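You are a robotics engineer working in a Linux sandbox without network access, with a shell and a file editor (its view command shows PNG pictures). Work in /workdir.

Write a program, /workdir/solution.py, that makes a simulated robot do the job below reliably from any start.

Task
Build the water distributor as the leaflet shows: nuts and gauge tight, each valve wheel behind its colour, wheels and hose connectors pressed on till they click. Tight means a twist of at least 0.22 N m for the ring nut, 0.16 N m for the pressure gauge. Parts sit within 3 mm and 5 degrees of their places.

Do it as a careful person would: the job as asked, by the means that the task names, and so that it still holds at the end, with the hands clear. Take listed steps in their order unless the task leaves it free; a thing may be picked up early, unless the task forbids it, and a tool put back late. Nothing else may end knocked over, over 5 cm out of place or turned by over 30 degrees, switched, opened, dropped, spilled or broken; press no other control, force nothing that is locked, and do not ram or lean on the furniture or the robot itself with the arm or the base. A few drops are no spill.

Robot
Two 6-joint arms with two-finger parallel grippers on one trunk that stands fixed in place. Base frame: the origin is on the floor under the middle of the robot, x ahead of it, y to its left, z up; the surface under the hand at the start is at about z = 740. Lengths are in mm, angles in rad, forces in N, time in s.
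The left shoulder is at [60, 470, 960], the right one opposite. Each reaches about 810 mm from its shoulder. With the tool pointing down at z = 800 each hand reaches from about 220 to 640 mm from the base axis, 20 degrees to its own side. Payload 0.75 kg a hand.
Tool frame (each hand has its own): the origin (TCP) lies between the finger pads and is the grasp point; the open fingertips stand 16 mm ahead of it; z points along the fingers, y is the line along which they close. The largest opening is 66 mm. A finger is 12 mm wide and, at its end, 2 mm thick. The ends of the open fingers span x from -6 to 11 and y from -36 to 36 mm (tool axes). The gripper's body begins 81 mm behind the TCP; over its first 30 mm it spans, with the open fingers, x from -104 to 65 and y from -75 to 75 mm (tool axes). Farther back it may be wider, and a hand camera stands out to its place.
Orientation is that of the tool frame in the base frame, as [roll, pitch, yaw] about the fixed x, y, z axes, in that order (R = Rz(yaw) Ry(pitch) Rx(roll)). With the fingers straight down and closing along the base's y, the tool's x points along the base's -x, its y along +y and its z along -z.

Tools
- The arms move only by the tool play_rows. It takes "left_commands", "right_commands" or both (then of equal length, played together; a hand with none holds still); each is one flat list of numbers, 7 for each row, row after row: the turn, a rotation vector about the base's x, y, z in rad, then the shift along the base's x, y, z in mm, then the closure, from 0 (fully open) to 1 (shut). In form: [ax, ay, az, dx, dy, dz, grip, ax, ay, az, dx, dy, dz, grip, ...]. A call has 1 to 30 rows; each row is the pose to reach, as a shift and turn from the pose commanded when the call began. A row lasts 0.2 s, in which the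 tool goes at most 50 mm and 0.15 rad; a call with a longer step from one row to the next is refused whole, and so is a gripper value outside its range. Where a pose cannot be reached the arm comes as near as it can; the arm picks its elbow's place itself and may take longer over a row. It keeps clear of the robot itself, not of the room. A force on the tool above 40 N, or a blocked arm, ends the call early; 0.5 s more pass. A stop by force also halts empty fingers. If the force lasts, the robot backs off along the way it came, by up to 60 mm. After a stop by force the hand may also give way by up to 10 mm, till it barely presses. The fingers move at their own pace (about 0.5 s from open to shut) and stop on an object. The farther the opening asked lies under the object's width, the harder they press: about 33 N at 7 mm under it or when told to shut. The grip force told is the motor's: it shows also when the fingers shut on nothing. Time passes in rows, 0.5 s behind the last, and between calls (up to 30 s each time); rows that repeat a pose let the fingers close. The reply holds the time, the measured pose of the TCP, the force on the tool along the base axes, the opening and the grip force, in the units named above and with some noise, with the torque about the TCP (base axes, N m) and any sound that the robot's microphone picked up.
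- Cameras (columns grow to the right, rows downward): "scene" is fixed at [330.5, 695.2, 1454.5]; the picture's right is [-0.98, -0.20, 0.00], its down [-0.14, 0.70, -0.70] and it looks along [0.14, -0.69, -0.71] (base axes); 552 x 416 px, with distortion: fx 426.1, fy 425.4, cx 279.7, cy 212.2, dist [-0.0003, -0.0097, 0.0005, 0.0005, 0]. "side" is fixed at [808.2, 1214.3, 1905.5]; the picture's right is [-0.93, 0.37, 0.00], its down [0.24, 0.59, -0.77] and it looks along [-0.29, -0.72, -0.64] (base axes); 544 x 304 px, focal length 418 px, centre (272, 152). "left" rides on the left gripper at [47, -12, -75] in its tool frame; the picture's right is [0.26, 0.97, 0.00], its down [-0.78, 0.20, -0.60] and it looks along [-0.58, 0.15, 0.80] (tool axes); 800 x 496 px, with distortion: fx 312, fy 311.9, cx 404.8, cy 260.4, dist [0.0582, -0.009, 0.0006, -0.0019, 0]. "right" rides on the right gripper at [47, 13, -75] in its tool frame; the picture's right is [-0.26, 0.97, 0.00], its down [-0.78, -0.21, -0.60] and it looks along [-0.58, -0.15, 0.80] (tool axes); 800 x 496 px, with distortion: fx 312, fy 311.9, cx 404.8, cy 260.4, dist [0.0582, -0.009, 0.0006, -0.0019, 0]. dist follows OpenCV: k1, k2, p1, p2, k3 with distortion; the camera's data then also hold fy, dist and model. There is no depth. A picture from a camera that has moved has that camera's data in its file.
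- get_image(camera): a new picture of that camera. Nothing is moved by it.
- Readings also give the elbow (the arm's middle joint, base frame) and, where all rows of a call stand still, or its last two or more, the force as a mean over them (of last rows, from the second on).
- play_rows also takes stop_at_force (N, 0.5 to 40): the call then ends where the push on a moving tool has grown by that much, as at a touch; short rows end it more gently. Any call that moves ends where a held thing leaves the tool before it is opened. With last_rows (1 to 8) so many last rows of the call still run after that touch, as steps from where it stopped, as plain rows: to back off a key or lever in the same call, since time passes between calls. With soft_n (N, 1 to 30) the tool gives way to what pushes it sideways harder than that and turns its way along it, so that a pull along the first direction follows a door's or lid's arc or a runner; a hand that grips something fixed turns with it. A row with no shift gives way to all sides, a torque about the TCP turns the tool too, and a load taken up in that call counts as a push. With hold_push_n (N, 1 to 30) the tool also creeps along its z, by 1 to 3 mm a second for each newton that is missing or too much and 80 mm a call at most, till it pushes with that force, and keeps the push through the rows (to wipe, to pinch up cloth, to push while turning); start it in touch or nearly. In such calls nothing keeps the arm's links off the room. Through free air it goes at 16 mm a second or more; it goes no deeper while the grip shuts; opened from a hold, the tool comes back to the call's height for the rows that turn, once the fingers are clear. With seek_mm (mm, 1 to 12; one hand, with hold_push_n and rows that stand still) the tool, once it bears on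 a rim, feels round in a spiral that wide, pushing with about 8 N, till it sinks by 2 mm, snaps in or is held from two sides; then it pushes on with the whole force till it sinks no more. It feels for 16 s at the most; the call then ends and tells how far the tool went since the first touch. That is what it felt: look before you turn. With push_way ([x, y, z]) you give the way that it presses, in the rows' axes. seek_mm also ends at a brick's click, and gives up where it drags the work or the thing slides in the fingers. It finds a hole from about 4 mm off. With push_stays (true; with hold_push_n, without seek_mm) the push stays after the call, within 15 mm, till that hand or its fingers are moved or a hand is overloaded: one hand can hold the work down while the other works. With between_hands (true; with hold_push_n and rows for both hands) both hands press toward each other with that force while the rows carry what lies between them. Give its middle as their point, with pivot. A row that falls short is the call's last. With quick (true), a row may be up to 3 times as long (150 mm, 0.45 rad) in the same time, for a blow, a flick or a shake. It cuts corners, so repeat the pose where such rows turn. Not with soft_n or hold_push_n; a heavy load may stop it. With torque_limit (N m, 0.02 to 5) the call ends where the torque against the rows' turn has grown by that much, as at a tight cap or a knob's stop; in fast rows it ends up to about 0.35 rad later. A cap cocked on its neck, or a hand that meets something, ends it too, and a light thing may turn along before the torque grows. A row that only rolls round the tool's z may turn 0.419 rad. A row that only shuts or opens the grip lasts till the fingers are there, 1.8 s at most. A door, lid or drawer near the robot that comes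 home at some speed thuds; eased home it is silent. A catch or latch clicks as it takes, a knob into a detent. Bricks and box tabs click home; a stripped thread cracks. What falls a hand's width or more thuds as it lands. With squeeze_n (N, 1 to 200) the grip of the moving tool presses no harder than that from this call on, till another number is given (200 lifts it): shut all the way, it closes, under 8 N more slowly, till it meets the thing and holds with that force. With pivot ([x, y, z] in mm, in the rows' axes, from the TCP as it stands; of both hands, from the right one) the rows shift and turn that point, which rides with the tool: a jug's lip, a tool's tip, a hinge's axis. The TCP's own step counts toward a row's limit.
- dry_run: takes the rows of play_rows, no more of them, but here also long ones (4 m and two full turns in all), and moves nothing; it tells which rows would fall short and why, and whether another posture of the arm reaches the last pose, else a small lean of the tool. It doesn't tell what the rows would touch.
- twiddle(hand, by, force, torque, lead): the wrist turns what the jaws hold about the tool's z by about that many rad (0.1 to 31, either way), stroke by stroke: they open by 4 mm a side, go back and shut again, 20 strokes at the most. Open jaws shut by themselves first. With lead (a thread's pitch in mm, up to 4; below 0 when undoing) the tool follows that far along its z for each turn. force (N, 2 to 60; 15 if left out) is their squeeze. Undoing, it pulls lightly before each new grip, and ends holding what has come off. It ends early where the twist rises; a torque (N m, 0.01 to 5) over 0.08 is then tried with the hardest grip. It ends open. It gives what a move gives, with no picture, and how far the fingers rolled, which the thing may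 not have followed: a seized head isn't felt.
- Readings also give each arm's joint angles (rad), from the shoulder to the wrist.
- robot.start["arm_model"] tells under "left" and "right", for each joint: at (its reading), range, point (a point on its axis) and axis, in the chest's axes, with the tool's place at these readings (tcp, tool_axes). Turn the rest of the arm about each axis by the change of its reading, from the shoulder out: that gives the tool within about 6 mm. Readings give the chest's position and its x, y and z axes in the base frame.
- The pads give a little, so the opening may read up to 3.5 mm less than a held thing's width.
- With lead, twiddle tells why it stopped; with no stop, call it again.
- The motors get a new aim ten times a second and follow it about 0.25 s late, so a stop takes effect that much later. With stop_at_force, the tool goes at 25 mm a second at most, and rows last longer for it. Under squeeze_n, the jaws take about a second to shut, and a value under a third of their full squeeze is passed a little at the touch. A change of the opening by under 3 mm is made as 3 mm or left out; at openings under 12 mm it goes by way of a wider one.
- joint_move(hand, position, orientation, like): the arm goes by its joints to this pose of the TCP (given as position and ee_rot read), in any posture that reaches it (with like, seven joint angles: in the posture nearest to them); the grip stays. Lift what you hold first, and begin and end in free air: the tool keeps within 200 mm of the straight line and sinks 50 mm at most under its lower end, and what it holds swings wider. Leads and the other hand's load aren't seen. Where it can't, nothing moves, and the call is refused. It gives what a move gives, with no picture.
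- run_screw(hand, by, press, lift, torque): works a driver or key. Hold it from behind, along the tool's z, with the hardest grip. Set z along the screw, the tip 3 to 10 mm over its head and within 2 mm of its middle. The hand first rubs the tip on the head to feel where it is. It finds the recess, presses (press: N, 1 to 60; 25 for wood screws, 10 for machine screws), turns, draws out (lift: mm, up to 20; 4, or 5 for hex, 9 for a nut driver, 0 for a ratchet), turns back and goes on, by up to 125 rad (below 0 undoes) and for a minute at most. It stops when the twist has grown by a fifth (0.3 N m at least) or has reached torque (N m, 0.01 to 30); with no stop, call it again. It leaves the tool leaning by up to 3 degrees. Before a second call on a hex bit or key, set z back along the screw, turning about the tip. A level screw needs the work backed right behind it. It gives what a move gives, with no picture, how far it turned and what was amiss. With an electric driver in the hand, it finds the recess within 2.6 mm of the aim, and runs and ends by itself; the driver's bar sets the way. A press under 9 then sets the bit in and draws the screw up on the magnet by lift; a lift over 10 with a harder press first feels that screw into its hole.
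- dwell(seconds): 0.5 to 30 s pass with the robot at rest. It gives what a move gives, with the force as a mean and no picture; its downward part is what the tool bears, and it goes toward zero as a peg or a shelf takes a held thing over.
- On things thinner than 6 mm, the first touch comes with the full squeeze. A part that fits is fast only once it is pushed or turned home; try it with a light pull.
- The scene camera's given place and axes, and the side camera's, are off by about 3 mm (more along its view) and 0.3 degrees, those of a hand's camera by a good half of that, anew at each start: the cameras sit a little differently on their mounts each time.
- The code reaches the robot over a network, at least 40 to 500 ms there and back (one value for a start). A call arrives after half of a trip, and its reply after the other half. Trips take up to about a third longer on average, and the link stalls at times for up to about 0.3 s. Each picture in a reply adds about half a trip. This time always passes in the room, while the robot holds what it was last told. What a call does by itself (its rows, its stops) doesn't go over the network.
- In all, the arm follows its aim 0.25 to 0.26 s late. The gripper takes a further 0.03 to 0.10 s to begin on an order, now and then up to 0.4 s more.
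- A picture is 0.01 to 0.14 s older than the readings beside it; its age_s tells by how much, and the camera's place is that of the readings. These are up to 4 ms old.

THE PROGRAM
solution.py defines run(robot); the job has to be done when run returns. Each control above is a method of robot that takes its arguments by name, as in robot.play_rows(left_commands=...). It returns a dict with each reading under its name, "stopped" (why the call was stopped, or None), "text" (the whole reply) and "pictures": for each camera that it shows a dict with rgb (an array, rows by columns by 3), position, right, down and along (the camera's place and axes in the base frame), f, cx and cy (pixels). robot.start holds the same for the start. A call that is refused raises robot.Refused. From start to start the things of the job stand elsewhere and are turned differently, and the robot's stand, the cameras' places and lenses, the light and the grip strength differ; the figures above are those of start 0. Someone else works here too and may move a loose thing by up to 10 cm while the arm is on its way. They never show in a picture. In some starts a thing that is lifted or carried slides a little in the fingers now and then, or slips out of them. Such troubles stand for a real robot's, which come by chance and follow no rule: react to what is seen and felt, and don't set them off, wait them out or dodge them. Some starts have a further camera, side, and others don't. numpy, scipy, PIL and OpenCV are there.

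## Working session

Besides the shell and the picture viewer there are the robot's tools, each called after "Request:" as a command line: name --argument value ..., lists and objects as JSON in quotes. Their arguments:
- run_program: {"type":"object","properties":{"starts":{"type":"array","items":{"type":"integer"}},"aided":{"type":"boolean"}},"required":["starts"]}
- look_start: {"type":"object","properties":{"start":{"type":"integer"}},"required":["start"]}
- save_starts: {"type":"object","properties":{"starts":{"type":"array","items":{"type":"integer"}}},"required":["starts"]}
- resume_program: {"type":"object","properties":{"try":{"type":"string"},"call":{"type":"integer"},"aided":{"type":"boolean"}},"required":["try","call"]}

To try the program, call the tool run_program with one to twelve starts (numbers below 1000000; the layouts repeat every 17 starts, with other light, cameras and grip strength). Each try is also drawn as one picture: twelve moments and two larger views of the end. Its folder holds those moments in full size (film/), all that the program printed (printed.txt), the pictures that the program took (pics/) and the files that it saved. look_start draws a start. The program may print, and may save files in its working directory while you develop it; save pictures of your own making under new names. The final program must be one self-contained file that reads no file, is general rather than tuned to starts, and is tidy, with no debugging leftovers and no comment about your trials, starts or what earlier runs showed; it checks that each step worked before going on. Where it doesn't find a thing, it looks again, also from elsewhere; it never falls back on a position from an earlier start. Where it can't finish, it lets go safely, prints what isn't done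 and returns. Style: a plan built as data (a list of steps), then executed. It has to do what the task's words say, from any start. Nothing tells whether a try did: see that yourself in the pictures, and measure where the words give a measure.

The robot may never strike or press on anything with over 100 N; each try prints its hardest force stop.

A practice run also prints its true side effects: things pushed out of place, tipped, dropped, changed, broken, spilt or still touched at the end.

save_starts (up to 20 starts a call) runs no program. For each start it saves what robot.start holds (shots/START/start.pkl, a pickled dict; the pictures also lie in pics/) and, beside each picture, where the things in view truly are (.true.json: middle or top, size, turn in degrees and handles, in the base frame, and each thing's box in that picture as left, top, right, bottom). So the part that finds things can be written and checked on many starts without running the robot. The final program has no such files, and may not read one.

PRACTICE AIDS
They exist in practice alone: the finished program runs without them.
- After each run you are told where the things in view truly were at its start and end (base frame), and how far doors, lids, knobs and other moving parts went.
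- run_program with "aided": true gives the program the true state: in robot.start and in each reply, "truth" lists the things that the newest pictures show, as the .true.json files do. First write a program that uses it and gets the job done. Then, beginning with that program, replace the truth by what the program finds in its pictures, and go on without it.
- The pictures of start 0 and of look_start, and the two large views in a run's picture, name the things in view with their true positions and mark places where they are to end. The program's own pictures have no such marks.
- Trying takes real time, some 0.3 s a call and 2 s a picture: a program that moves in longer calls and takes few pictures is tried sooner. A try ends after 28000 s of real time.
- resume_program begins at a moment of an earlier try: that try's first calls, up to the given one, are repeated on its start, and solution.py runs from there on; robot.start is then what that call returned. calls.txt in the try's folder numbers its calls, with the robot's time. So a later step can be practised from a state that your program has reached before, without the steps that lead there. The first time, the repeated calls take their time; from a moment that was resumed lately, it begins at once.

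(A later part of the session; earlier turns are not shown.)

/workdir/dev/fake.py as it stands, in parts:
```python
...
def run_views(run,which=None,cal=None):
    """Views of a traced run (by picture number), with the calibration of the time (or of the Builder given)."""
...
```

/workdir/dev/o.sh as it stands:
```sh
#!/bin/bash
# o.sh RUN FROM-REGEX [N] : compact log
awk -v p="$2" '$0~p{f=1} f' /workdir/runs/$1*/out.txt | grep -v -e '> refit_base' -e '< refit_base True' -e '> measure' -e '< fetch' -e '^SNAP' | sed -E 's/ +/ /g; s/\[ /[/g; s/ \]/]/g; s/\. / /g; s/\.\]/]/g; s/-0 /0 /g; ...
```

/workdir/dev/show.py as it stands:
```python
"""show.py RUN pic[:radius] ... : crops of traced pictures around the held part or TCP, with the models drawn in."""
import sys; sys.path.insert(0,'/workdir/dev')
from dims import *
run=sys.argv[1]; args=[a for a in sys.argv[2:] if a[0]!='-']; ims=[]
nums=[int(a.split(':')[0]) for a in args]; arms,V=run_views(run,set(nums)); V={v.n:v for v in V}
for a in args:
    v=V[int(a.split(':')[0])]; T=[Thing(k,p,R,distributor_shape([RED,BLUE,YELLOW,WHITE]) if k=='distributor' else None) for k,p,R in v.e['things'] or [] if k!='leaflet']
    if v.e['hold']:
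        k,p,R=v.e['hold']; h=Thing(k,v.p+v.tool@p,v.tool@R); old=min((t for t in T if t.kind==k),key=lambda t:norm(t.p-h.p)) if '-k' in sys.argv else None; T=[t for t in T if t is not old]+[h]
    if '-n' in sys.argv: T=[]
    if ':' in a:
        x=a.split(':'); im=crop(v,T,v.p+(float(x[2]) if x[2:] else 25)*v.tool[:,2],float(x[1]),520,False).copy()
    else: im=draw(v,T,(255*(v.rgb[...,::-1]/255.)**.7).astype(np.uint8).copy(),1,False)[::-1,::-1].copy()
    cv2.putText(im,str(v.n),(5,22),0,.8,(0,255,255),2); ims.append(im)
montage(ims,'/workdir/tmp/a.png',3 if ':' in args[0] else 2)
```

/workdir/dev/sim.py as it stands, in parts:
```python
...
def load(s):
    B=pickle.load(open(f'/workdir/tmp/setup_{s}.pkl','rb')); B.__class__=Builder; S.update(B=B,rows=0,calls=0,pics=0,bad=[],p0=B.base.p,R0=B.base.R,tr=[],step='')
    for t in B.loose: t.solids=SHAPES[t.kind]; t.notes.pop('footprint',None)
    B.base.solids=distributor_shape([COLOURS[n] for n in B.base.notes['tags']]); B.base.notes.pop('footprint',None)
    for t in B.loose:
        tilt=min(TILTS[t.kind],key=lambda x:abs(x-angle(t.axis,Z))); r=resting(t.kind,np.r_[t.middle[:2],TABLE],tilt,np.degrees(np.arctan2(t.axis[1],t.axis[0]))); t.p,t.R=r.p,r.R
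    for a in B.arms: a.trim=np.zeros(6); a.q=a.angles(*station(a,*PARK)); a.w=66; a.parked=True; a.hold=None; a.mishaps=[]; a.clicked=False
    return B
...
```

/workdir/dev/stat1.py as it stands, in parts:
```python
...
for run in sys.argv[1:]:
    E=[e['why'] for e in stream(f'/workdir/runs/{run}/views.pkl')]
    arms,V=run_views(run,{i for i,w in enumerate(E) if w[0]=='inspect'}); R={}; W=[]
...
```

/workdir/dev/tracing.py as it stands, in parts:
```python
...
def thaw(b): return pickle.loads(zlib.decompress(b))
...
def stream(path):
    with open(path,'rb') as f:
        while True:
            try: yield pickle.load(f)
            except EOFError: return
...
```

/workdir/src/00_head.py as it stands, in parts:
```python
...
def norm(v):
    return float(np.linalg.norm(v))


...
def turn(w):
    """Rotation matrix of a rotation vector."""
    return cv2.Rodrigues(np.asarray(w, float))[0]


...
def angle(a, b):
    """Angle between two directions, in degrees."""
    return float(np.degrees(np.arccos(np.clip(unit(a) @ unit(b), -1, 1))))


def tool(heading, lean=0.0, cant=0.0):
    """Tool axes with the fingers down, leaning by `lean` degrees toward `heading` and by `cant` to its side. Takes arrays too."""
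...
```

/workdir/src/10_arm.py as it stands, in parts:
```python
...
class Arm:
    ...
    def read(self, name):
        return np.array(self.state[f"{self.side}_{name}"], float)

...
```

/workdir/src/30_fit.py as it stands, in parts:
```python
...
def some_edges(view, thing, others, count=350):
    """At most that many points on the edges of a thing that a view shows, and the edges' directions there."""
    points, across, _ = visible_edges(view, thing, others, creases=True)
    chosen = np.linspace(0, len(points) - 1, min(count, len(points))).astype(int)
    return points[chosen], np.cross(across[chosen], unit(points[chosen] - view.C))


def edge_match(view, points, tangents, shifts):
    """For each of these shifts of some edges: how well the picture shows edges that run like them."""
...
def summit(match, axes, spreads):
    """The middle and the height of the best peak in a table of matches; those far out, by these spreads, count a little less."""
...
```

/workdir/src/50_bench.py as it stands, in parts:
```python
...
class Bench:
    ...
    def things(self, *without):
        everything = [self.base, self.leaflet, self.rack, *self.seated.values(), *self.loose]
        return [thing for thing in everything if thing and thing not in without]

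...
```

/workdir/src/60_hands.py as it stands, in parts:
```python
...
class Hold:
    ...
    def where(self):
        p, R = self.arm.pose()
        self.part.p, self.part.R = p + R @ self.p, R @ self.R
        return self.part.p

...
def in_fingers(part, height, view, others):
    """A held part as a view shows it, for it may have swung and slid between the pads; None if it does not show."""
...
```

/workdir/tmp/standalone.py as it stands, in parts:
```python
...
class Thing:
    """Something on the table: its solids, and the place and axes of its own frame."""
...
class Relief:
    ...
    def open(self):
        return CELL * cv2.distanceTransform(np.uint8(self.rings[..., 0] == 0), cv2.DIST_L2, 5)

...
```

Request:
run_program --starts '[15,6,12,16]' --aided true

```text
start 15: the program ran to its end; ended at 1338 s after 659 calls; force stops 0; side effects: none; picture: runs/045_start15/film.png
truly, at the start (base frame, mm): water distributor middle [558.0, -13.0, 767.0], turned -92.0 degrees; valve insert middle [341.0, 141.0, 761.0], turned 176.0 degrees; valve insert middle [332.0, 72.0, 761.0], turned 52.0 degrees; valve insert middle [463.0, -2.0, 750.0], turned 64.0 degrees; valve insert middle [301.0, -103.0, 761.0], turned 72.0 degrees; ring nut middle [337.0, -31.0, 747.0], turned -93.0 degrees; ring nut middle [439.0, -40.0, 747.0], turned 108.0 degrees; ring nut middle [426.0, -109.0, 747.0], turned -93.0 degrees; ring nut middle [324.0, -217.0, 747.0], turned -77.0 degrees; pressure gauge middle [344.0, 263.0, 755.0], turned -84.0 degrees; red valve wheel middle [642.0, 350.0, 749.0], turned -92.0 degrees; blue valve wheel middle [439.0, 245.0, 749.0], turned 33.0 degrees; yellow valve wheel middle [561.0, 267.0, 749.0], turned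 -79.0 degrees; white valve wheel middle [415.0, 331.0, 749.0], turned -57.0 degrees; hose connector middle [475.0, -246.0, 756.0], turned -126.0 degrees; hose connector middle [475.0, -333.0, 762.0], turned -76.0 degrees
truly, at the end (base frame, mm): water distributor middle [527.0, -29.0, 767.0], turned -88.0 degrees; valve insert middle [509.0, 10.0, 766.0], turned 111.0 degrees; valve insert middle [558.0, 39.0, 800.0], turned 6.0 degrees; valve insert middle [563.0, -93.0, 800.0], turned 6.0 degrees; valve insert middle [554.0, -56.0, 793.0], turned -1.0 degrees; ring nut middle [337.0, -31.0, 747.0], turned -93.0 degrees; ring nut middle [439.0, -40.0, 747.0], turned 108.0 degrees; ring nut middle [426.0, -109.0, 747.0], turned -93.0 degrees; ring nut middle [324.0, -217.0, 747.0], turned -77.0 degrees; pressure gauge middle [344.0, 263.0, 755.0], turned -84.0 degrees; red valve wheel middle [642.0, 350.0, 749.0], turned -92.0 degrees; blue valve wheel middle [439.0, 245.0, 749.0], turned 33.0 degrees; yellow valve wheel middle [561.0, 267.0, 749.0], turned -79.0 degrees; white valve wheel middle [415.0, 331.0, 749.0], turned -57.0 degrees; hose connector middle [475.0, -246.0, 756.0], turned -126.0 degrees; hose connector middle [475.0, -333.0, 762.0], turned -76.0 degrees
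insert 2: the insert does not go home
insert 4: the part is not seen
insert 4: the part is not seen
insert 4: the part is not seen
STOP insert 4 failed 3 times
done 3 cpu 70

start 6: the program ran to its end; ended at 1818 s after 935 calls; force stops 0; side effects: none; picture: runs/045_start6/film.png
truly, at the start (base frame, mm): water distributor middle [531.0, 4.0, 767.0], turned -88.0 degrees; valve insert middle [615.0, 270.0, 761.0], turned -62.0 degrees; valve insert middle [486.0, 393.0, 761.0], turned -96.0 degrees; valve insert middle [640.0, -37.0, 761.0], turned 0.0 degrees; valve insert middle [311.0, 209.0, 761.0], turned 150.0 degrees; ring nut middle [354.0, -11.0, 747.0], turned -63.0 degrees; ring nut middle [428.0, -60.0, 747.0], turned -93.0 degrees; ring nut middle [414.0, -123.0, 747.0], turned -64.0 degrees; ring nut middle [354.0, -210.0, 747.0], turned -66.0 degrees; pressure gauge middle [362.0, 286.0, 755.0], turned -111.0 degrees; red valve wheel middle [668.0, 232.0, 749.0], turned 104.0 degrees; blue valve wheel middle [472.0, 225.0, 749.0], turned -120.0 degrees; yellow valve wheel middle [537.0, 244.0, 749.0], turned -110.0 degrees; white valve wheel middle [576.0, 332.0, 749.0], turned -81.0 degrees; hose connector middle [464.0, -231.0, 762.0], turned -118.0 degrees; hose connector middle [348.0, -315.0, 762.0], turned -70.0 degrees
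truly, at the end (base frame, mm): water distributor middle [475.0, -15.0, 767.0], turned -86.0 degrees; valve insert middle [509.0, -12.0, 800.0], turned -64.0 degrees; valve insert middle [504.0, 54.0, 800.0], turned 23.0 degrees; valve insert middle [519.0, -143.0, 800.0], turned 29.0 degrees; valve insert middle [513.0, -77.0, 800.0], turned 57.0 degrees; ring nut middle [504.0, 54.0, 792.0], turned 51.0 degrees; ring nut middle [509.0, -12.0, 792.0], turned -54.0 degrees; ring nut middle [518.0, -143.0, 792.0], turned 91.0 degrees; ring nut middle [514.0, -77.0, 792.0], turned -87.0 degrees; pressure gauge middle [499.0, 120.0, 793.0], turned -126.0 degrees; red valve wheel middle [504.0, 54.0, 820.0], turned 44.0 degrees; blue valve wheel middle [509.0, -12.0, 820.0], turned 165.0 degrees; yellow valve wheel middle [513.0, -77.0, 820.0], turned -95.0 degrees; white valve wheel middle [519.0, -143.0, 820.0], turned -65.0 degrees; hose connector middle [460.0, -81.0, 793.0], turned -163.0 degrees; hose connector middle [465.0, -147.0, 793.0], turned -161.0 degrees
done 17 cpu 51

start 12: the program ran to its end; ended at 2093 s after 1104 calls; force stops 0; side effects: none; picture: runs/045_start12/film.png
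truly, at the start (base frame, mm): water distributor middle [479.0, -78.0, 767.0], turned -91.0 degrees; valve insert middle [305.0, 139.0, 761.0], turned 57.0 degrees; valve insert middle [631.0, -110.0, 761.0], turned -131.0 degrees; valve insert middle [643.0, 38.0, 761.0], turned 16.0 degrees; valve insert middle [313.0, -92.0, 761.0], turned 131.0 degrees; ring nut middle [376.0, -104.0, 747.0], turned -101.0 degrees; ring nut middle [351.0, -188.0, 747.0], turned -85.0 degrees; ring nut middle [341.0, -259.0, 747.0], turned -82.0 degrees; ring nut middle [465.0, -408.0, 747.0], turned -96.0 degrees; pressure gauge middle [394.0, 213.0, 755.0], turned -129.0 degrees; red valve wheel middle [641.0, 141.0, 749.0], turned -89.0 degrees; blue valve wheel middle [465.0, 141.0, 749.0], turned -129.0 degrees; yellow valve wheel middle [585.0, 163.0, 749.0], turned -107.0 degrees; white valve wheel middle [550.0, 239.0, 749.0], turned 56.0 degrees; hose connector middle [573.0, -296.0, 762.0], turned -95.0 degrees; hose connector middle [430.0, -300.0, 762.0], turned -95.0 degrees
truly, at the end (base frame, mm): water distributor middle [479.0, -77.0, 767.0], turned -90.0 degrees; valve insert middle [513.0, -77.0, 800.0], turned -5.0 degrees; valve insert middle [513.0, -143.0, 800.0], turned -102.0 degrees; valve insert middle [513.0, -209.0, 800.0], turned 173.0 degrees; valve insert middle [514.0, -11.0, 800.0], turned -124.0 degrees; ring nut middle [512.0, -209.0, 792.0], turned -3.0 degrees; ring nut middle [514.0, -11.0, 792.0], turned -119.0 degrees; ring nut middle [513.0, -143.0, 792.0], turned -126.0 degrees; ring nut middle [513.0, -77.0, 792.0], turned -88.0 degrees; pressure gauge middle [514.0, 55.0, 793.0], turned -154.0 degrees; red valve wheel middle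 [514.0, -11.0, 820.0], turned -119.0 degrees; blue valve wheel middle [513.0, -77.0, 820.0], turned -100.0 degrees; yellow valve wheel middle [513.0, -143.0, 820.0], turned -93.0 degrees; white valve wheel middle [513.0, -209.0, 820.0], turned -175.0 degrees; hose connector middle [460.0, -11.0, 793.0], turned -126.0 degrees; hose connector middle [459.0, -77.0, 793.0], turned -138.0 degrees
insert 4: the insert is not where it was
hose connector 4: the connector slipped out
hose connector 4: the hand met something on its way down
hose connector 4: the hand did not arrive (None)
STOP hose connector 4 failed 3 times
done 16 cpu 71

start 16: the program ran to its end; ended at 1955 s after 985 calls; force stops 0; side effects: none; picture: runs/045_start16/film.png
truly, at the start (base frame, mm): water distributor middle [544.0, -26.0, 767.0], turned -94.0 degrees; valve insert middle [313.0, 111.0, 761.0], turned -7.0 degrees; valve insert middle [404.0, 273.0, 761.0], turned 84.0 degrees; valve insert middle [435.0, -76.0, 761.0], turned -61.0 degrees; valve insert middle [319.0, -110.0, 761.0], turned -119.0 degrees; ring nut middle [378.0, -22.0, 747.0], turned -71.0 degrees; ring nut middle [370.0, -82.0, 747.0], turned -91.0 degrees; ring nut middle [375.0, -137.0, 747.0], turned -86.0 degrees; ring nut middle [373.0, -218.0, 747.0], turned -60.0 degrees; pressure gauge middle [320.0, 267.0, 755.0], turned -92.0 degrees; red valve wheel middle [473.0, 199.0, 749.0], turned 11.0 degrees; blue valve wheel middle [532.0, 195.0, 749.0], turned -61.0 degrees; yellow valve wheel middle [538.0, 282.0, 749.0], turned -74.0 degrees; white valve wheel middle [457.0, 270.0, 749.0], turned -108.0 degrees; hose connector middle [436.0, -145.0, 762.0], turned -90.0 degrees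; hose connector middle [466.0, -249.0, 762.0], turned -113.0 degrees
truly, at the end (base frame, mm): water distributor middle [500.0, -26.0, 767.0], turned -93.0 degrees; valve insert middle [527.0, -159.0, 800.0], turned 143.0 degrees; valve insert middle [538.0, 39.0, 800.0], turned -32.0 degrees; valve insert middle [535.0, -27.0, 800.0], turned -180.0 degrees; ring nut middle [538.0, 38.0, 792.0], turned 22.0 degrees; ring nut middle [531.0, -93.0, 792.0], turned -118.0 degrees; ring nut middle [534.0, -27.0, 792.0], turned -125.0 degrees; ring nut middle [527.0, -159.0, 792.0], turned -70.0 degrees; pressure gauge middle [542.0, 104.0, 793.0], turned -111.0 degrees; red valve wheel middle [538.0, 39.0, 820.0], turned -49.0 degrees; blue valve wheel middle [535.0, -27.0, 820.0], turned -16.0 degrees; yellow valve wheel middle [530.0, -93.0, 820.0], turned -29.0 degrees; white valve wheel middle [527.0, -159.0, 820.0], turned -77.0 degrees; hose connector middle [484.0, 41.0, 793.0], turned 46.0 degrees; hose connector middle [480.0, -24.0, 793.0], turned -173.0 degrees; hose connector middle [473.0, -156.0, 793.0], turned 153.0 degrees
done 17 cpu 53
```

```bash
cd /workdir; dev/o.sh 045_start15 'put_on insert 2' 120 | sed '/> survey/q'
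```

```text
> put_on insert 2
 > fetch (insert[298.6 -106.8 740.1] t0 insert[487.1 297.5 755.8] t104 insert[340.4 137.5 740.1] t0) [126]
 > pick insert[298.6 -106.8 740.1] t0 <R [299 -107 769] h0 l-36 s-36 sw0 r-1 c0.6/0.6>
  314 L20 [267.3 419.3 949.2] h-0.4 l-0.0 F [2 -1 1] T-0.05 w65.4 
  318 R16 [298.2 -105.5 816.3] h0.4 l-36.3 F [-5 -5 1] T0.06 w66.0 
  pic 39 right 
 summit pick [0 0 0.5] m0.54 bg0.12
  320 R3 [299.1 -105.1 817.3] h0.3 l-36.1 F [-3 -4 1] T0.03 w27.9 
  322 R10 [299.5 -105.3 767.7] h0.3 l-36.1 F [-5 -5 3] T0.01 w27.9 
  324 R3 [299.6 -104.9 767.6] h0.2 l-36.1 F [-4 -3 2] T0.05 w12.4 
  326 R7 [299.2 -105.2 782.6] h0.4 l-36.2 F [-1 0 -3] T0 w12.4 
 > carry R [126]
  332 R27 seat[0.6 1.1 43] h-119.9 l-36.3 F [-7 -4 1] T0.02 w12.4 
  pic 40 right 
 summit measure [-3.7 -4 -0.5] m0.43 bg0.15
 pinch [2.28 0 11.95] slant -39.8 tilt 3.5 TRUE [562.0, -25.0, 842.0] tilt 0 (off [1.7 6.8 3])
 summit follow_base [0.1 0.6 -0.4] m0.48 bg0.17
 < carry <R [560 -33 808] h240 l-36 s-36 sw0 r-1 c0.7/0.7>
 > engage R insert 2 240.00
  335 R7 seat[-0.5 0.6 18.5] h-119.6 l-39.9 F [0 1 2] T0.04 w12.4 
  337 R7 seat[-1.3 1.7 19.1] h-119.5 l-40.0 F [2 2 2] T0.05 w12.4 
  339 R7 seat[-0.3 0.6 11.2] h-119.7 l-40.1 F [-6 -4 5] T0.04 w12.4 
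 < engage [559.9 -32.5 779]
 > push R [555.3 -40.6 815.7] [3]
  340 R2 seat[0.3 1.6 11.1] h-119.7 l-40.3 F [-10 -8 10] T0.03 w12.4 
  341 R2 seat[0.3 2.3 10.8] h-119.6 l-40.1 F [-8 -8 17] T0.05 w12.4 
  342 R2 seat[0.4 2.3 10.8] h-119.8 l-40.2 F [3 0 16] T0.07 w12.7 
  344 R2 seat[-0.1 1.9 10.3] h-119.6 l-40.1 F [2 0 18] T-0.03 w12.7 
  345 R2 seat[-0.3 0.8 9.2] h-119.6 l-39.9 F [2 0 21] T-0.02 w12.4 
  346 R2 seat[-0.8 0.2 8.2] h-119.8 l-39.6 F [-8 -8 30] T-0.05 w12.7 
  347 R2 seat[-0.8 0 7.9] h-119.4 l-39.6 F [-10 -9 33] T-0.05 w12.7 
 < push 7.89
  348 R4 seat[-1.5 -0.2 8.9] h-119.1 l-39.8 F [-4 -4 4] T0.03 w12.7 
  350 R3 seat[-1.3 -0.1 9.3] h-119.1 l-39.8 F [-3 -1 -0] T-0.04 w26.7 
 > inspect R insert 2 insert[559.9 -32.5 790.2] t0
  352 R7 seat[-2.2 -1.2 84.8] h-119.0 l-39.7 F [-1 0 -3] T-0.01 w26.7 
  354 R3 seat[-2.7 -0.1 85.6] h-118.8 l-40.0 F [1 2 -4] T-0.02 w65.7 
  pic 41 right 
 summit follow_base [-0.2 -0.1 -0.1] m0.52 bg0.19
 seated TRUE [556.0, -36.0, 807.0] tilt 45 (off [-4.1 -2.8 7])
 > press_top insert 2 insert[560.1 -33.2 779] t0
  361 R30 seat[0.4 1.1 87] h44.8 l35.9 F [-1 0 0] T-0.07 w65.7 
  pic 42 right 
 summit follow_base [-0.1 -1.1 0.6] m0.45 bg0.15
  363 R3 seat[1.7 0.5 87.1] h45.0 l35.9 F [-3 -3 -0] T-0.06 w0.0 
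  366 R10 seat[1.5 -0.7 67.7] h44.8 l35.9 F [1 0 2] T0 w0.0 
  367 R2 seat[0.7 0 67.9] h44.9 l35.9 F [6 6 -2] T-0.04 w0.0 
  369 R7 seat[1.7 -0.1 49.9] h44.8 l35.9 F [1 1 2] T0.02 w0.0 
 > push R [557 -34.7 838.6] [3]
  370 R2 seat[0.1 -1.5 47.9] h44.8 l35.3 F [5 3 -1] T-0.01 w0.0 
  371 R2 seat[-5.1 -2.2 41.5] h45.2 l34.4 F [0 0 2] T0 w0.0 
 < push -9.22
  372 R2 seat[-5.5 -2.1 41.4] h45.2 l34.4 F [0 -1 -0] T0.05 w0.0 
 < press_top (R -9.22)
 > inspect R insert 2 insert[559 -32.7 779] t0
  375 R7 seat[-3.7 -3 85.4] h44.9 l34.1 F [3 2 -3] T0.02 w0.0 
  376 R3 seat[-2.9 -1.6 88.5] h44.8 l34.7 F [5 4 -2] T0.04 w66.0 
  pic 43 right 
 summit follow_base [-0.2 -0.4 0] m0.45 bg0.15
 seated TRUE [555.0, -37.0, 807.0] tilt 48 (off [-3.4 -4.4 7])
! put_on the insert does not go home
> recover
  378 R2 seat[-2.3 -2.3 88.4] h44.9 l34.6 F [0 0 0] T0.05 w66.0 
  379 R3 seat[-2.3 -2.3 88.4] h44.9 l34.6 F [1 0 1] T0.04 w66.0 
 > survey
```

```bash
cd /workdir && python3 dev/show.py 045_start15 40:35:20 41:50:60 43:50:60; cat > dev/meas.py <<'EOF'
"""Errors of the in-finger measurements against the truth."""
import sys,re,glob,numpy as np
for run in sys.argv[1:]:
  for f in sorted(glob.glob(f'/workdir/runs/{run}*/out.txt')):
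    L=open(f).read().split('\n'); R=[]
    for i,l in enumerate(L):
        if '> pick' in l: kind=re.search(r'pick ([a-z ]+)',l)[1].split()[-1]
        m=re.search(r'slant (\S+) tilt (\S+) TRUE .* tilt (\d+) \(off \[(.*)\]',l)
        if m:
            s=re.search(r'\[(.*)\] m(\S+)',L[i-1]); R.append((kind,float(m[1]),float(m[2])-float(m[3]),np.array(m[4].split(),float),np.array(s[1].split(),float),float(s[2]),L[i-2].split()[2]))
    med=np.median([r[3] for r in R],0)
    print(f.split('/')[-2],len(R),'; '.join('%s#%s s%.0f dt%.1f off%s meas%s m%.2f'%(r[0][:4],r[6],r[1],r[2],np.round(r[3]-med,1),r[4],r[5]) for r in R if abs(r[3][2]-med[2])>1.4 or abs(r[2])>2.5 or abs(r[4][1])>2))
EOF
python3 dev/meas.py 043 044 045 | sed -E 's/ +/ /g'
```

```text
043_start15 0 
043_start8 10 inse#83 s-104 dt1.2 off[-1. -1.8 0.6] meas[ 4.3 -3.6 0.5] m0.51
044_start1 18 whee#109 s21 dt2.7 off[-2.1 0.7 0.4] meas[-2.9 -0.5 -0. ] m0.34
044_start15 0 
044_start4 20 inse#81 s-56 dt-0.6 off[-1.1 1. 2.5] meas[-0.3 -1.1 0.4] m0.43
044_start6 4 
045_start12 20 whee#104 s-11 dt10.6 off[-1.6 -0.2 0.2] meas[-10.3 -0.1 -0.3] m0.37; whee#105 s-11 dt-9.8 off[-0.2 0.8 -0.4] meas[-0. 1.2 -1.3] m0.33; whee#107 s-5 dt0.2 off[ 1. -0.5 -2.1] meas[-0.1 1. -0.7] m0.49
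045_start15 8 inse#40 s-40 dt3.5 off[-0.6 1. 3.2] meas[-3.7 -4. -0.5] m0.43; inse#103 s-50 dt1.4 off[ 0.1 0.4 -1.6] meas[ 8.1 -0.3 1.3] m0.48
045_start16 19 inse#48 s-2 dt1.5 off[ 0.3 -0.6 -2.3] meas[-1.5 3. -1. ] m0.55; gaug#65 s24 dt0.4 off[ 0. 0.6 -1.7] meas[ 0. 1.1 -1. ] m0.62
045_start6 18 inse#45 s52 dt0.3 off[-0.1 -0.5 -0.1] meas[ 0.1 -3.8 -0. ] m0.54; whee#75 s7 dt0.8 off[-1.2 -0.5 0.6] meas[-0.3 2.3 0.3] m0.47
numpy/_core/fromnumeric.py:3860: RuntimeWarning: Mean of empty slice.
  return _methods._mean(a, axis=axis, dtype=dtype,
numpy/_core/_methods.py:144: RuntimeWarning: invalid value encountered in scalar divide
  ret = ret.dtype.type(ret / rcount)
```

View /workdir/tmp/a.png

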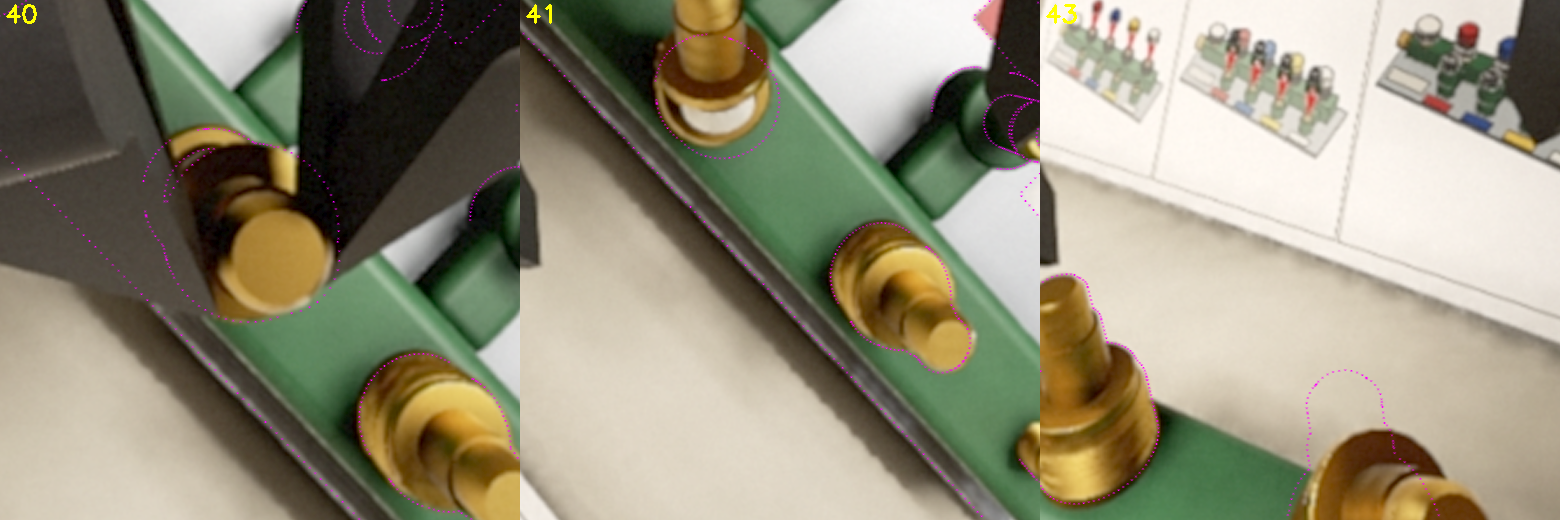

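```bash
cd /workdir && cat > dev/land.py <<'EOF'
import sys; sys.path.insert(0,'/workdir/dev')
import lib
from tracing import *
from fake import run_views
T={}; old=lib.summit
def s_(m,ax,sp): T['m']=m; T['ax']=ax; T['r']=old(m,ax,sp); return T['r']
lib.summit=s_
for a in sys.argv[1:]:
    run,n=a.split(':'); arms,V=run_views(run,{int(n)}); v=V[0]; B=thaw(v.e['B']); arm=B.arms[v.e['cam']=='right']; h=arm.hold; h.where()
    in_fingers(h.part,h.height,v,B.things(h.part)); m=T['m']; sw,sl,sd=T['ax']
    print(a,h.part.kind,'slant %.0f'%h.slant,np.round(T['r'][0],1))
    print('  swing -15..15 by 3:',(m.max((1,2))[6:27:2]*100).astype(int),' at slide0:',(m[:,19:22].max((1,2))[6:27:2]*100).astype(int))
    print('  slide -6..5:',(m.max((0,2))[8:31:2]*100).astype(int),' at swing0:',(m[16].max(1)[8:31:2]*100).astype(int))
EOF
python3 dev/land.py 045_start15:40 045_start15:103 045_start12:104 045_start12:105 045_start16:48 045_start6:45 045_start6:75; python3 dev/show.py 045_start12 104:40:15 105:40:15 107:40:15
```

```text
045_start15:40 insert slant -36 [-3.7 -4.  -0.5]
  swing -15..15 by 3: [29 33 33 41 42 38 34 30 32 29 31]  at slide0: [28 28 29 30 37 38 34 27 27 26 26]
  slide -6..5: [42 43 42 41 39 38 38 38 35 34 33 33]  at swing0: [36 37 37 36 36 36 38 37 35 34 33 33]
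045_start15:103 insert slant -58 [ 8.1 -0.3  1.3]
  swing -15..15 by 3: [22 24 23 22 29 32 36 43 48 40 36]  at slide0: [21 24 23 20 21 22 28 41 48 38 30]
  slide -6..5: [35 37 39 42 44 45 48 47 43 40 40 37]  at swing0: [31 31 30 27 24 23 21 20 20 20 19 19]
045_start12:104 white wheel slant -0 [-10.3  -0.1  -0.3]
  swing -15..15 by 3: [35 36 36 32 34 35 31 30 27 28 30]  at slide0: [35 36 35 32 33 32 29 27 26 28 28]
  slide -6..5: [32 33 33 34 35 35 36 36 37 35 35 33]  at swing0: [23 23 24 25 27 29 30 33 35 34 33 29]
045_start12:105 white wheel slant -11 [-0.   1.2 -1.3]
  swing -15..15 by 3: [27 28 29 30 30 32 31 29 31 29 27]  at slide0: [25 26 27 29 28 31 27 28 30 28 26]
  slide -6..5: [29 29 29 29 29 29 29 30 32 31 30 28]  at swing0: [25 25 26 26 27 29 29 30 32 31 30 28]
045_start16:48 insert slant -0 [-1.5  3.  -1. ]
  swing -15..15 by 3: [31 34 40 49 53 51 42 35 30 27 26]  at slide0: [28 33 36 36 43 47 42 34 30 27 26]
  slide -6..5: [38 39 39 40 41 43 46 50 52 55 54 53]  at swing0: [36 37 39 40 41 42 46 50 51 50 47 42]
045_start6:45 insert slant 52 [ 0.1 -3.8 -0. ]
  swing -15..15 by 3: [35 36 39 38 50 54 52 44 38 36 34]  at slide0: [27 26 26 26 27 26 24 24 24 22 22]
  slide -6..5: [40 46 54 49 36 30 25 23 23 23 22 23]  at swing0: [37 44 54 48 34 27 22 18 22 20 21 21]
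045_start6:75 white wheel slant 8 [-0.3  2.3  0.3]
  swing -15..15 by 3: [29 29 33 35 39 46 35 34 30 26 25]  at slide0: [23 24 26 33 37 38 27 25 23 26 23]
  slide -6..5: [26 30 30 31 32 33 36 43 46 45 35 31]  at swing0: [18 19 20 22 23 27 33 43 46 45 35 27]
```

View /workdir/tmp/a.png

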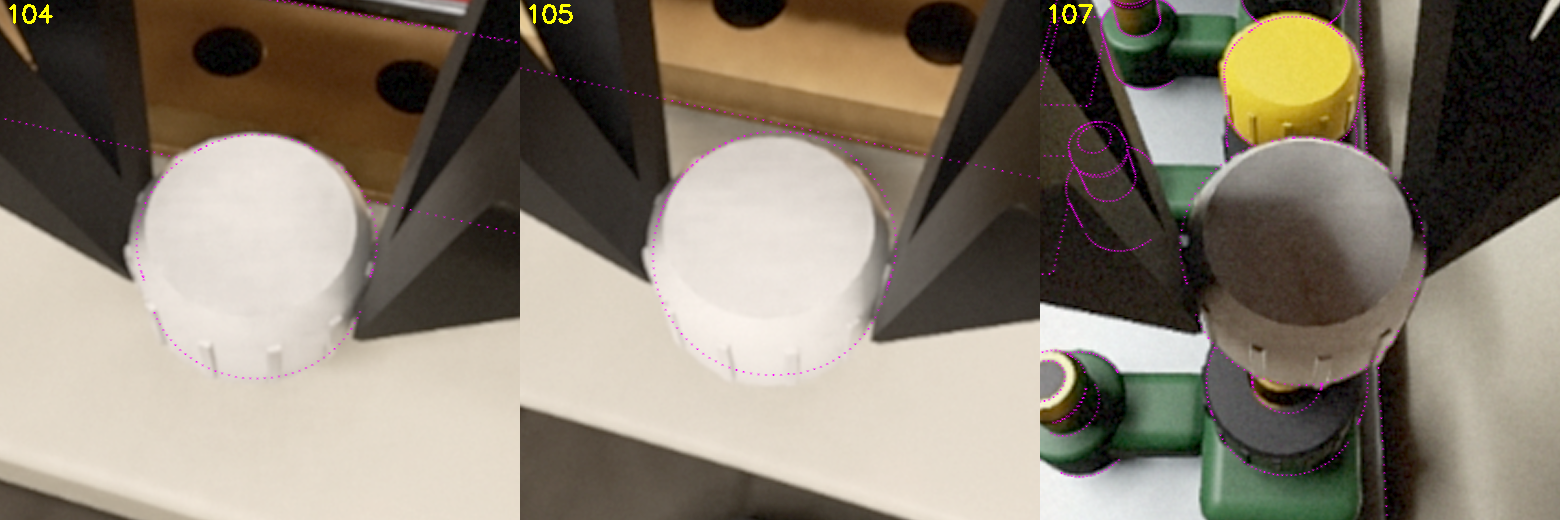

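```bash
cd /workdir && cat > dev/land2.py <<'EOF'
import sys; sys.path.insert(0,'/workdir/dev')
import lib
from tracing import *
from fake import run_views
swings, slides, sides, ys = np.arange(-24, 25, 1.5), np.arange(-10, 7.1, 0.5), np.arange(-6, 6.1, 0.5), np.arange(-1.5,1.6,.5)
for run in sys.argv[1:]:
    E=[e['why'] for e in stream(f'/workdir/runs/{run}/views.pkl')]; out=[]
    arms,V=run_views(run,{i for i,w in enumerate(E) if w[0]=='measure'})
    for v in V:
        B=thaw(v.e['B']); arm=B.arms[v.e['cam']=='right']; h=arm.hold; h.where(); part=h.part; H=getattr(h,'height',GRIPS[part.kind][0])
        if h.lost: continue
        across=v.tool[:,1]; ways=np.array([part.axis,np.cross(across,part.axis),across])
        shifts=np.stack(np.meshgrid(slides,sides,ys,indexing='ij'),-1)@ways; M=[]
        for s in swings:
            R=turn(rad(s)*across)@part.R; M.append(edge_match(v,*some_edges(v,Thing(part.kind,part.p+H*(part.axis-R[:,2]),R),B.things(part),250),shifts))
        key=part.kind.split()[0]; c=sorted((norm(np.array(t['centre'])-part.middle),t['centre'],t['tilt']) for t in v.e['truth'] if key in t['name'])
        out.append(dict(run=run,n=v.n,cam=v.e['cam'],kind=part.kind,M=np.float16(M),p=part.p,R=part.R,H=H,ways=ways,slant=h.slant,truth=c[0][1:] if c and c[0][0]<20 else None))
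    pickle.dump(out,open(f'/workdir/tmp/land_{run}.pkl','wb'))
EOF
time (python3 dev/land2.py 043_start8 044_start1 044_start4 045_start15 & python3 dev/land2.py 045_start6 045_start12 045_start16; wait)
cat > dev/land3.py <<'EOF'
import sys; sys.path.insert(0,'/workdir/dev')
from lib import *
ax=np.arange(-24, 25, 1.5), np.arange(-10, 7.1, 0.5), np.arange(-6, 6.1, 0.5), np.arange(-1.5,1.6,.5)
for sp in ((3,1.5,1,1),(1.5,1,1,1)):
  A=[]; bad=[]
  for f in sorted(glob.glob('/workdir/tmp/land_*.pkl')):
    R=[]
    for e in pickle.load(open(f,'rb')):
        (s,*sh),m=summit(np.float32(e['M']),ax,sp); Rr=turn(rad(s)*e['ways'][2])@e['R']; t=Thing(e['kind'],e['p']+e['H']*(e['R'][:,2]-Rr[:,2])+sh@e['ways'],Rr)
        if e['truth']: R.append((e,np.r_[s,sh,m],np.array(e['truth'][0])-t.middle,angle(t.axis,Z)-e['truth'][1]))
    med=np.median([r[2] for r in R],0)
    if sp[0]==3: print(f[-14:],[(c,np.round([r[1][3] for r in R if r[0]['cam']==c],1)) for c in('left','right')])
    for e,x,off,dt in R:
        A.append(np.r_[off-med,dt,x[4]])
        if abs(off[2]-med[2])>1.4 or abs(dt)>2.2: bad.append('%s#%d %s s%.0f dz%.1f dt%.1f %s'%(e['run'][-3:],e['n'],e['kind'],e['slant'],off[2]-med[2],dt,x.round(2)))
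  A=np.array(A); print(sp,len(A),'sd',A.std(0),'min m',np.sort(A[:,4])[:4],*bad,sep='\n  ')
EOF
python3 dev/land3.py | sed -E 's/ +/ /g'
```

```text
043_start8.pkl [('left', array([0.5, 0.3, 0. , 0.5])), ('right', array([-0.5, -0.2, -0.5, 0. , 0.4, 0. ]))]
044_start1.pkl [('left', array([-0.1, 0. , 0. , 0. , 0. , 0.2, 0. , -0.1, 0. , 0. ])), ('right', array([0.5, 0.5, 0.5, 0.3, 0.5, 0.9, 0.5, 0.5]))]
044_start4.pkl [('left', array([-0.1, 0.1, 0.4, 0.4, 0.4, 0.1, 0.4, 0.3, 0.2, 0.2, 0.4, 0.2, -0.1, 0.1, 0. ])), ('right', array([0.6, 0.5, 0.5, 0.2, 0.5]))]
45_start12.pkl [('left', array([0.5, 0.5, 0.1, 0.5, 0.5, 0.5, 0.5])), ('right', array([-0.5, -0.5, -0.5, -0.3, 0. , -0.4, -0.3, -0.2, -0.5, -0.1, -0.5, -0.4, -0.5]))]
45_start15.pkl [('left', array([0.3, 0.2, 0.2, 0.5, 0.3, 0.2])), ('right', array([0.1, 0.2]))]
45_start16.pkl [('left', array([0. , 0.5, 0.1, 0.5, 0.5, 0. , 0. , 0.5, 0.2])), ('right', array([-0.3, 0. , -0.2, -0. , -0.3, -0.5, -0.1, 0. , -0.3, -0.1]))]
045_start6.pkl [('left', array([0.3, 0. , 0. , 0. , 0.5, 0. , 0. , 0.1, 0. ])), ('right', array([0.1, 0.5, 0.5, 0.5, 0.3, 0.5, 0. , 0. , 0.4]))]
(3, 1.5, 1, 1)
 113
 sd
 [0.91 0.78 0.55 0.97 0.08]
 min m
 [0.34 0.35 0.35 0.36]
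 rt4#81 insert s-56 dz1.4 dt-0.5 [-0.32 -0.03 1. 0.5 0.45]
 t12#31 insert s-29 dz1.5 dt-0.6 [ 0. -1.71 0.5 -0.5 0.51]
 t12#104 white wheel s-0 dz0.0 dt8.9 [-8.57 -0.2 -0.07 0.47 0.39]
 t12#107 white wheel s-4 dz-1.7 dt0.3 [-0.42 0.38 -0.5 -0.5 0.57]
(1.5, 1, 1, 1)
 113
 sd
 [0.91 0.78 0.52 1.21 0.08]
 min m
 [0.31 0.34 0.35 0.35]
 t12#104 white wheel s-0 dz-0.4 dt6.7 [-6.41 0.26 -0.36 0.41 0.38]
 t12#105 white wheel s-11 dz0.7 dt-9.7 [ 0.08 -0.15 -0.45 0.39 0.31]
 t12#107 white wheel s-4 dz-1.7 dt0.2 [-0.27 0.36 -0.5 -0.5 0.57]
real	0m51.312s
user	1m38.712s
sys	0m1.817s
```

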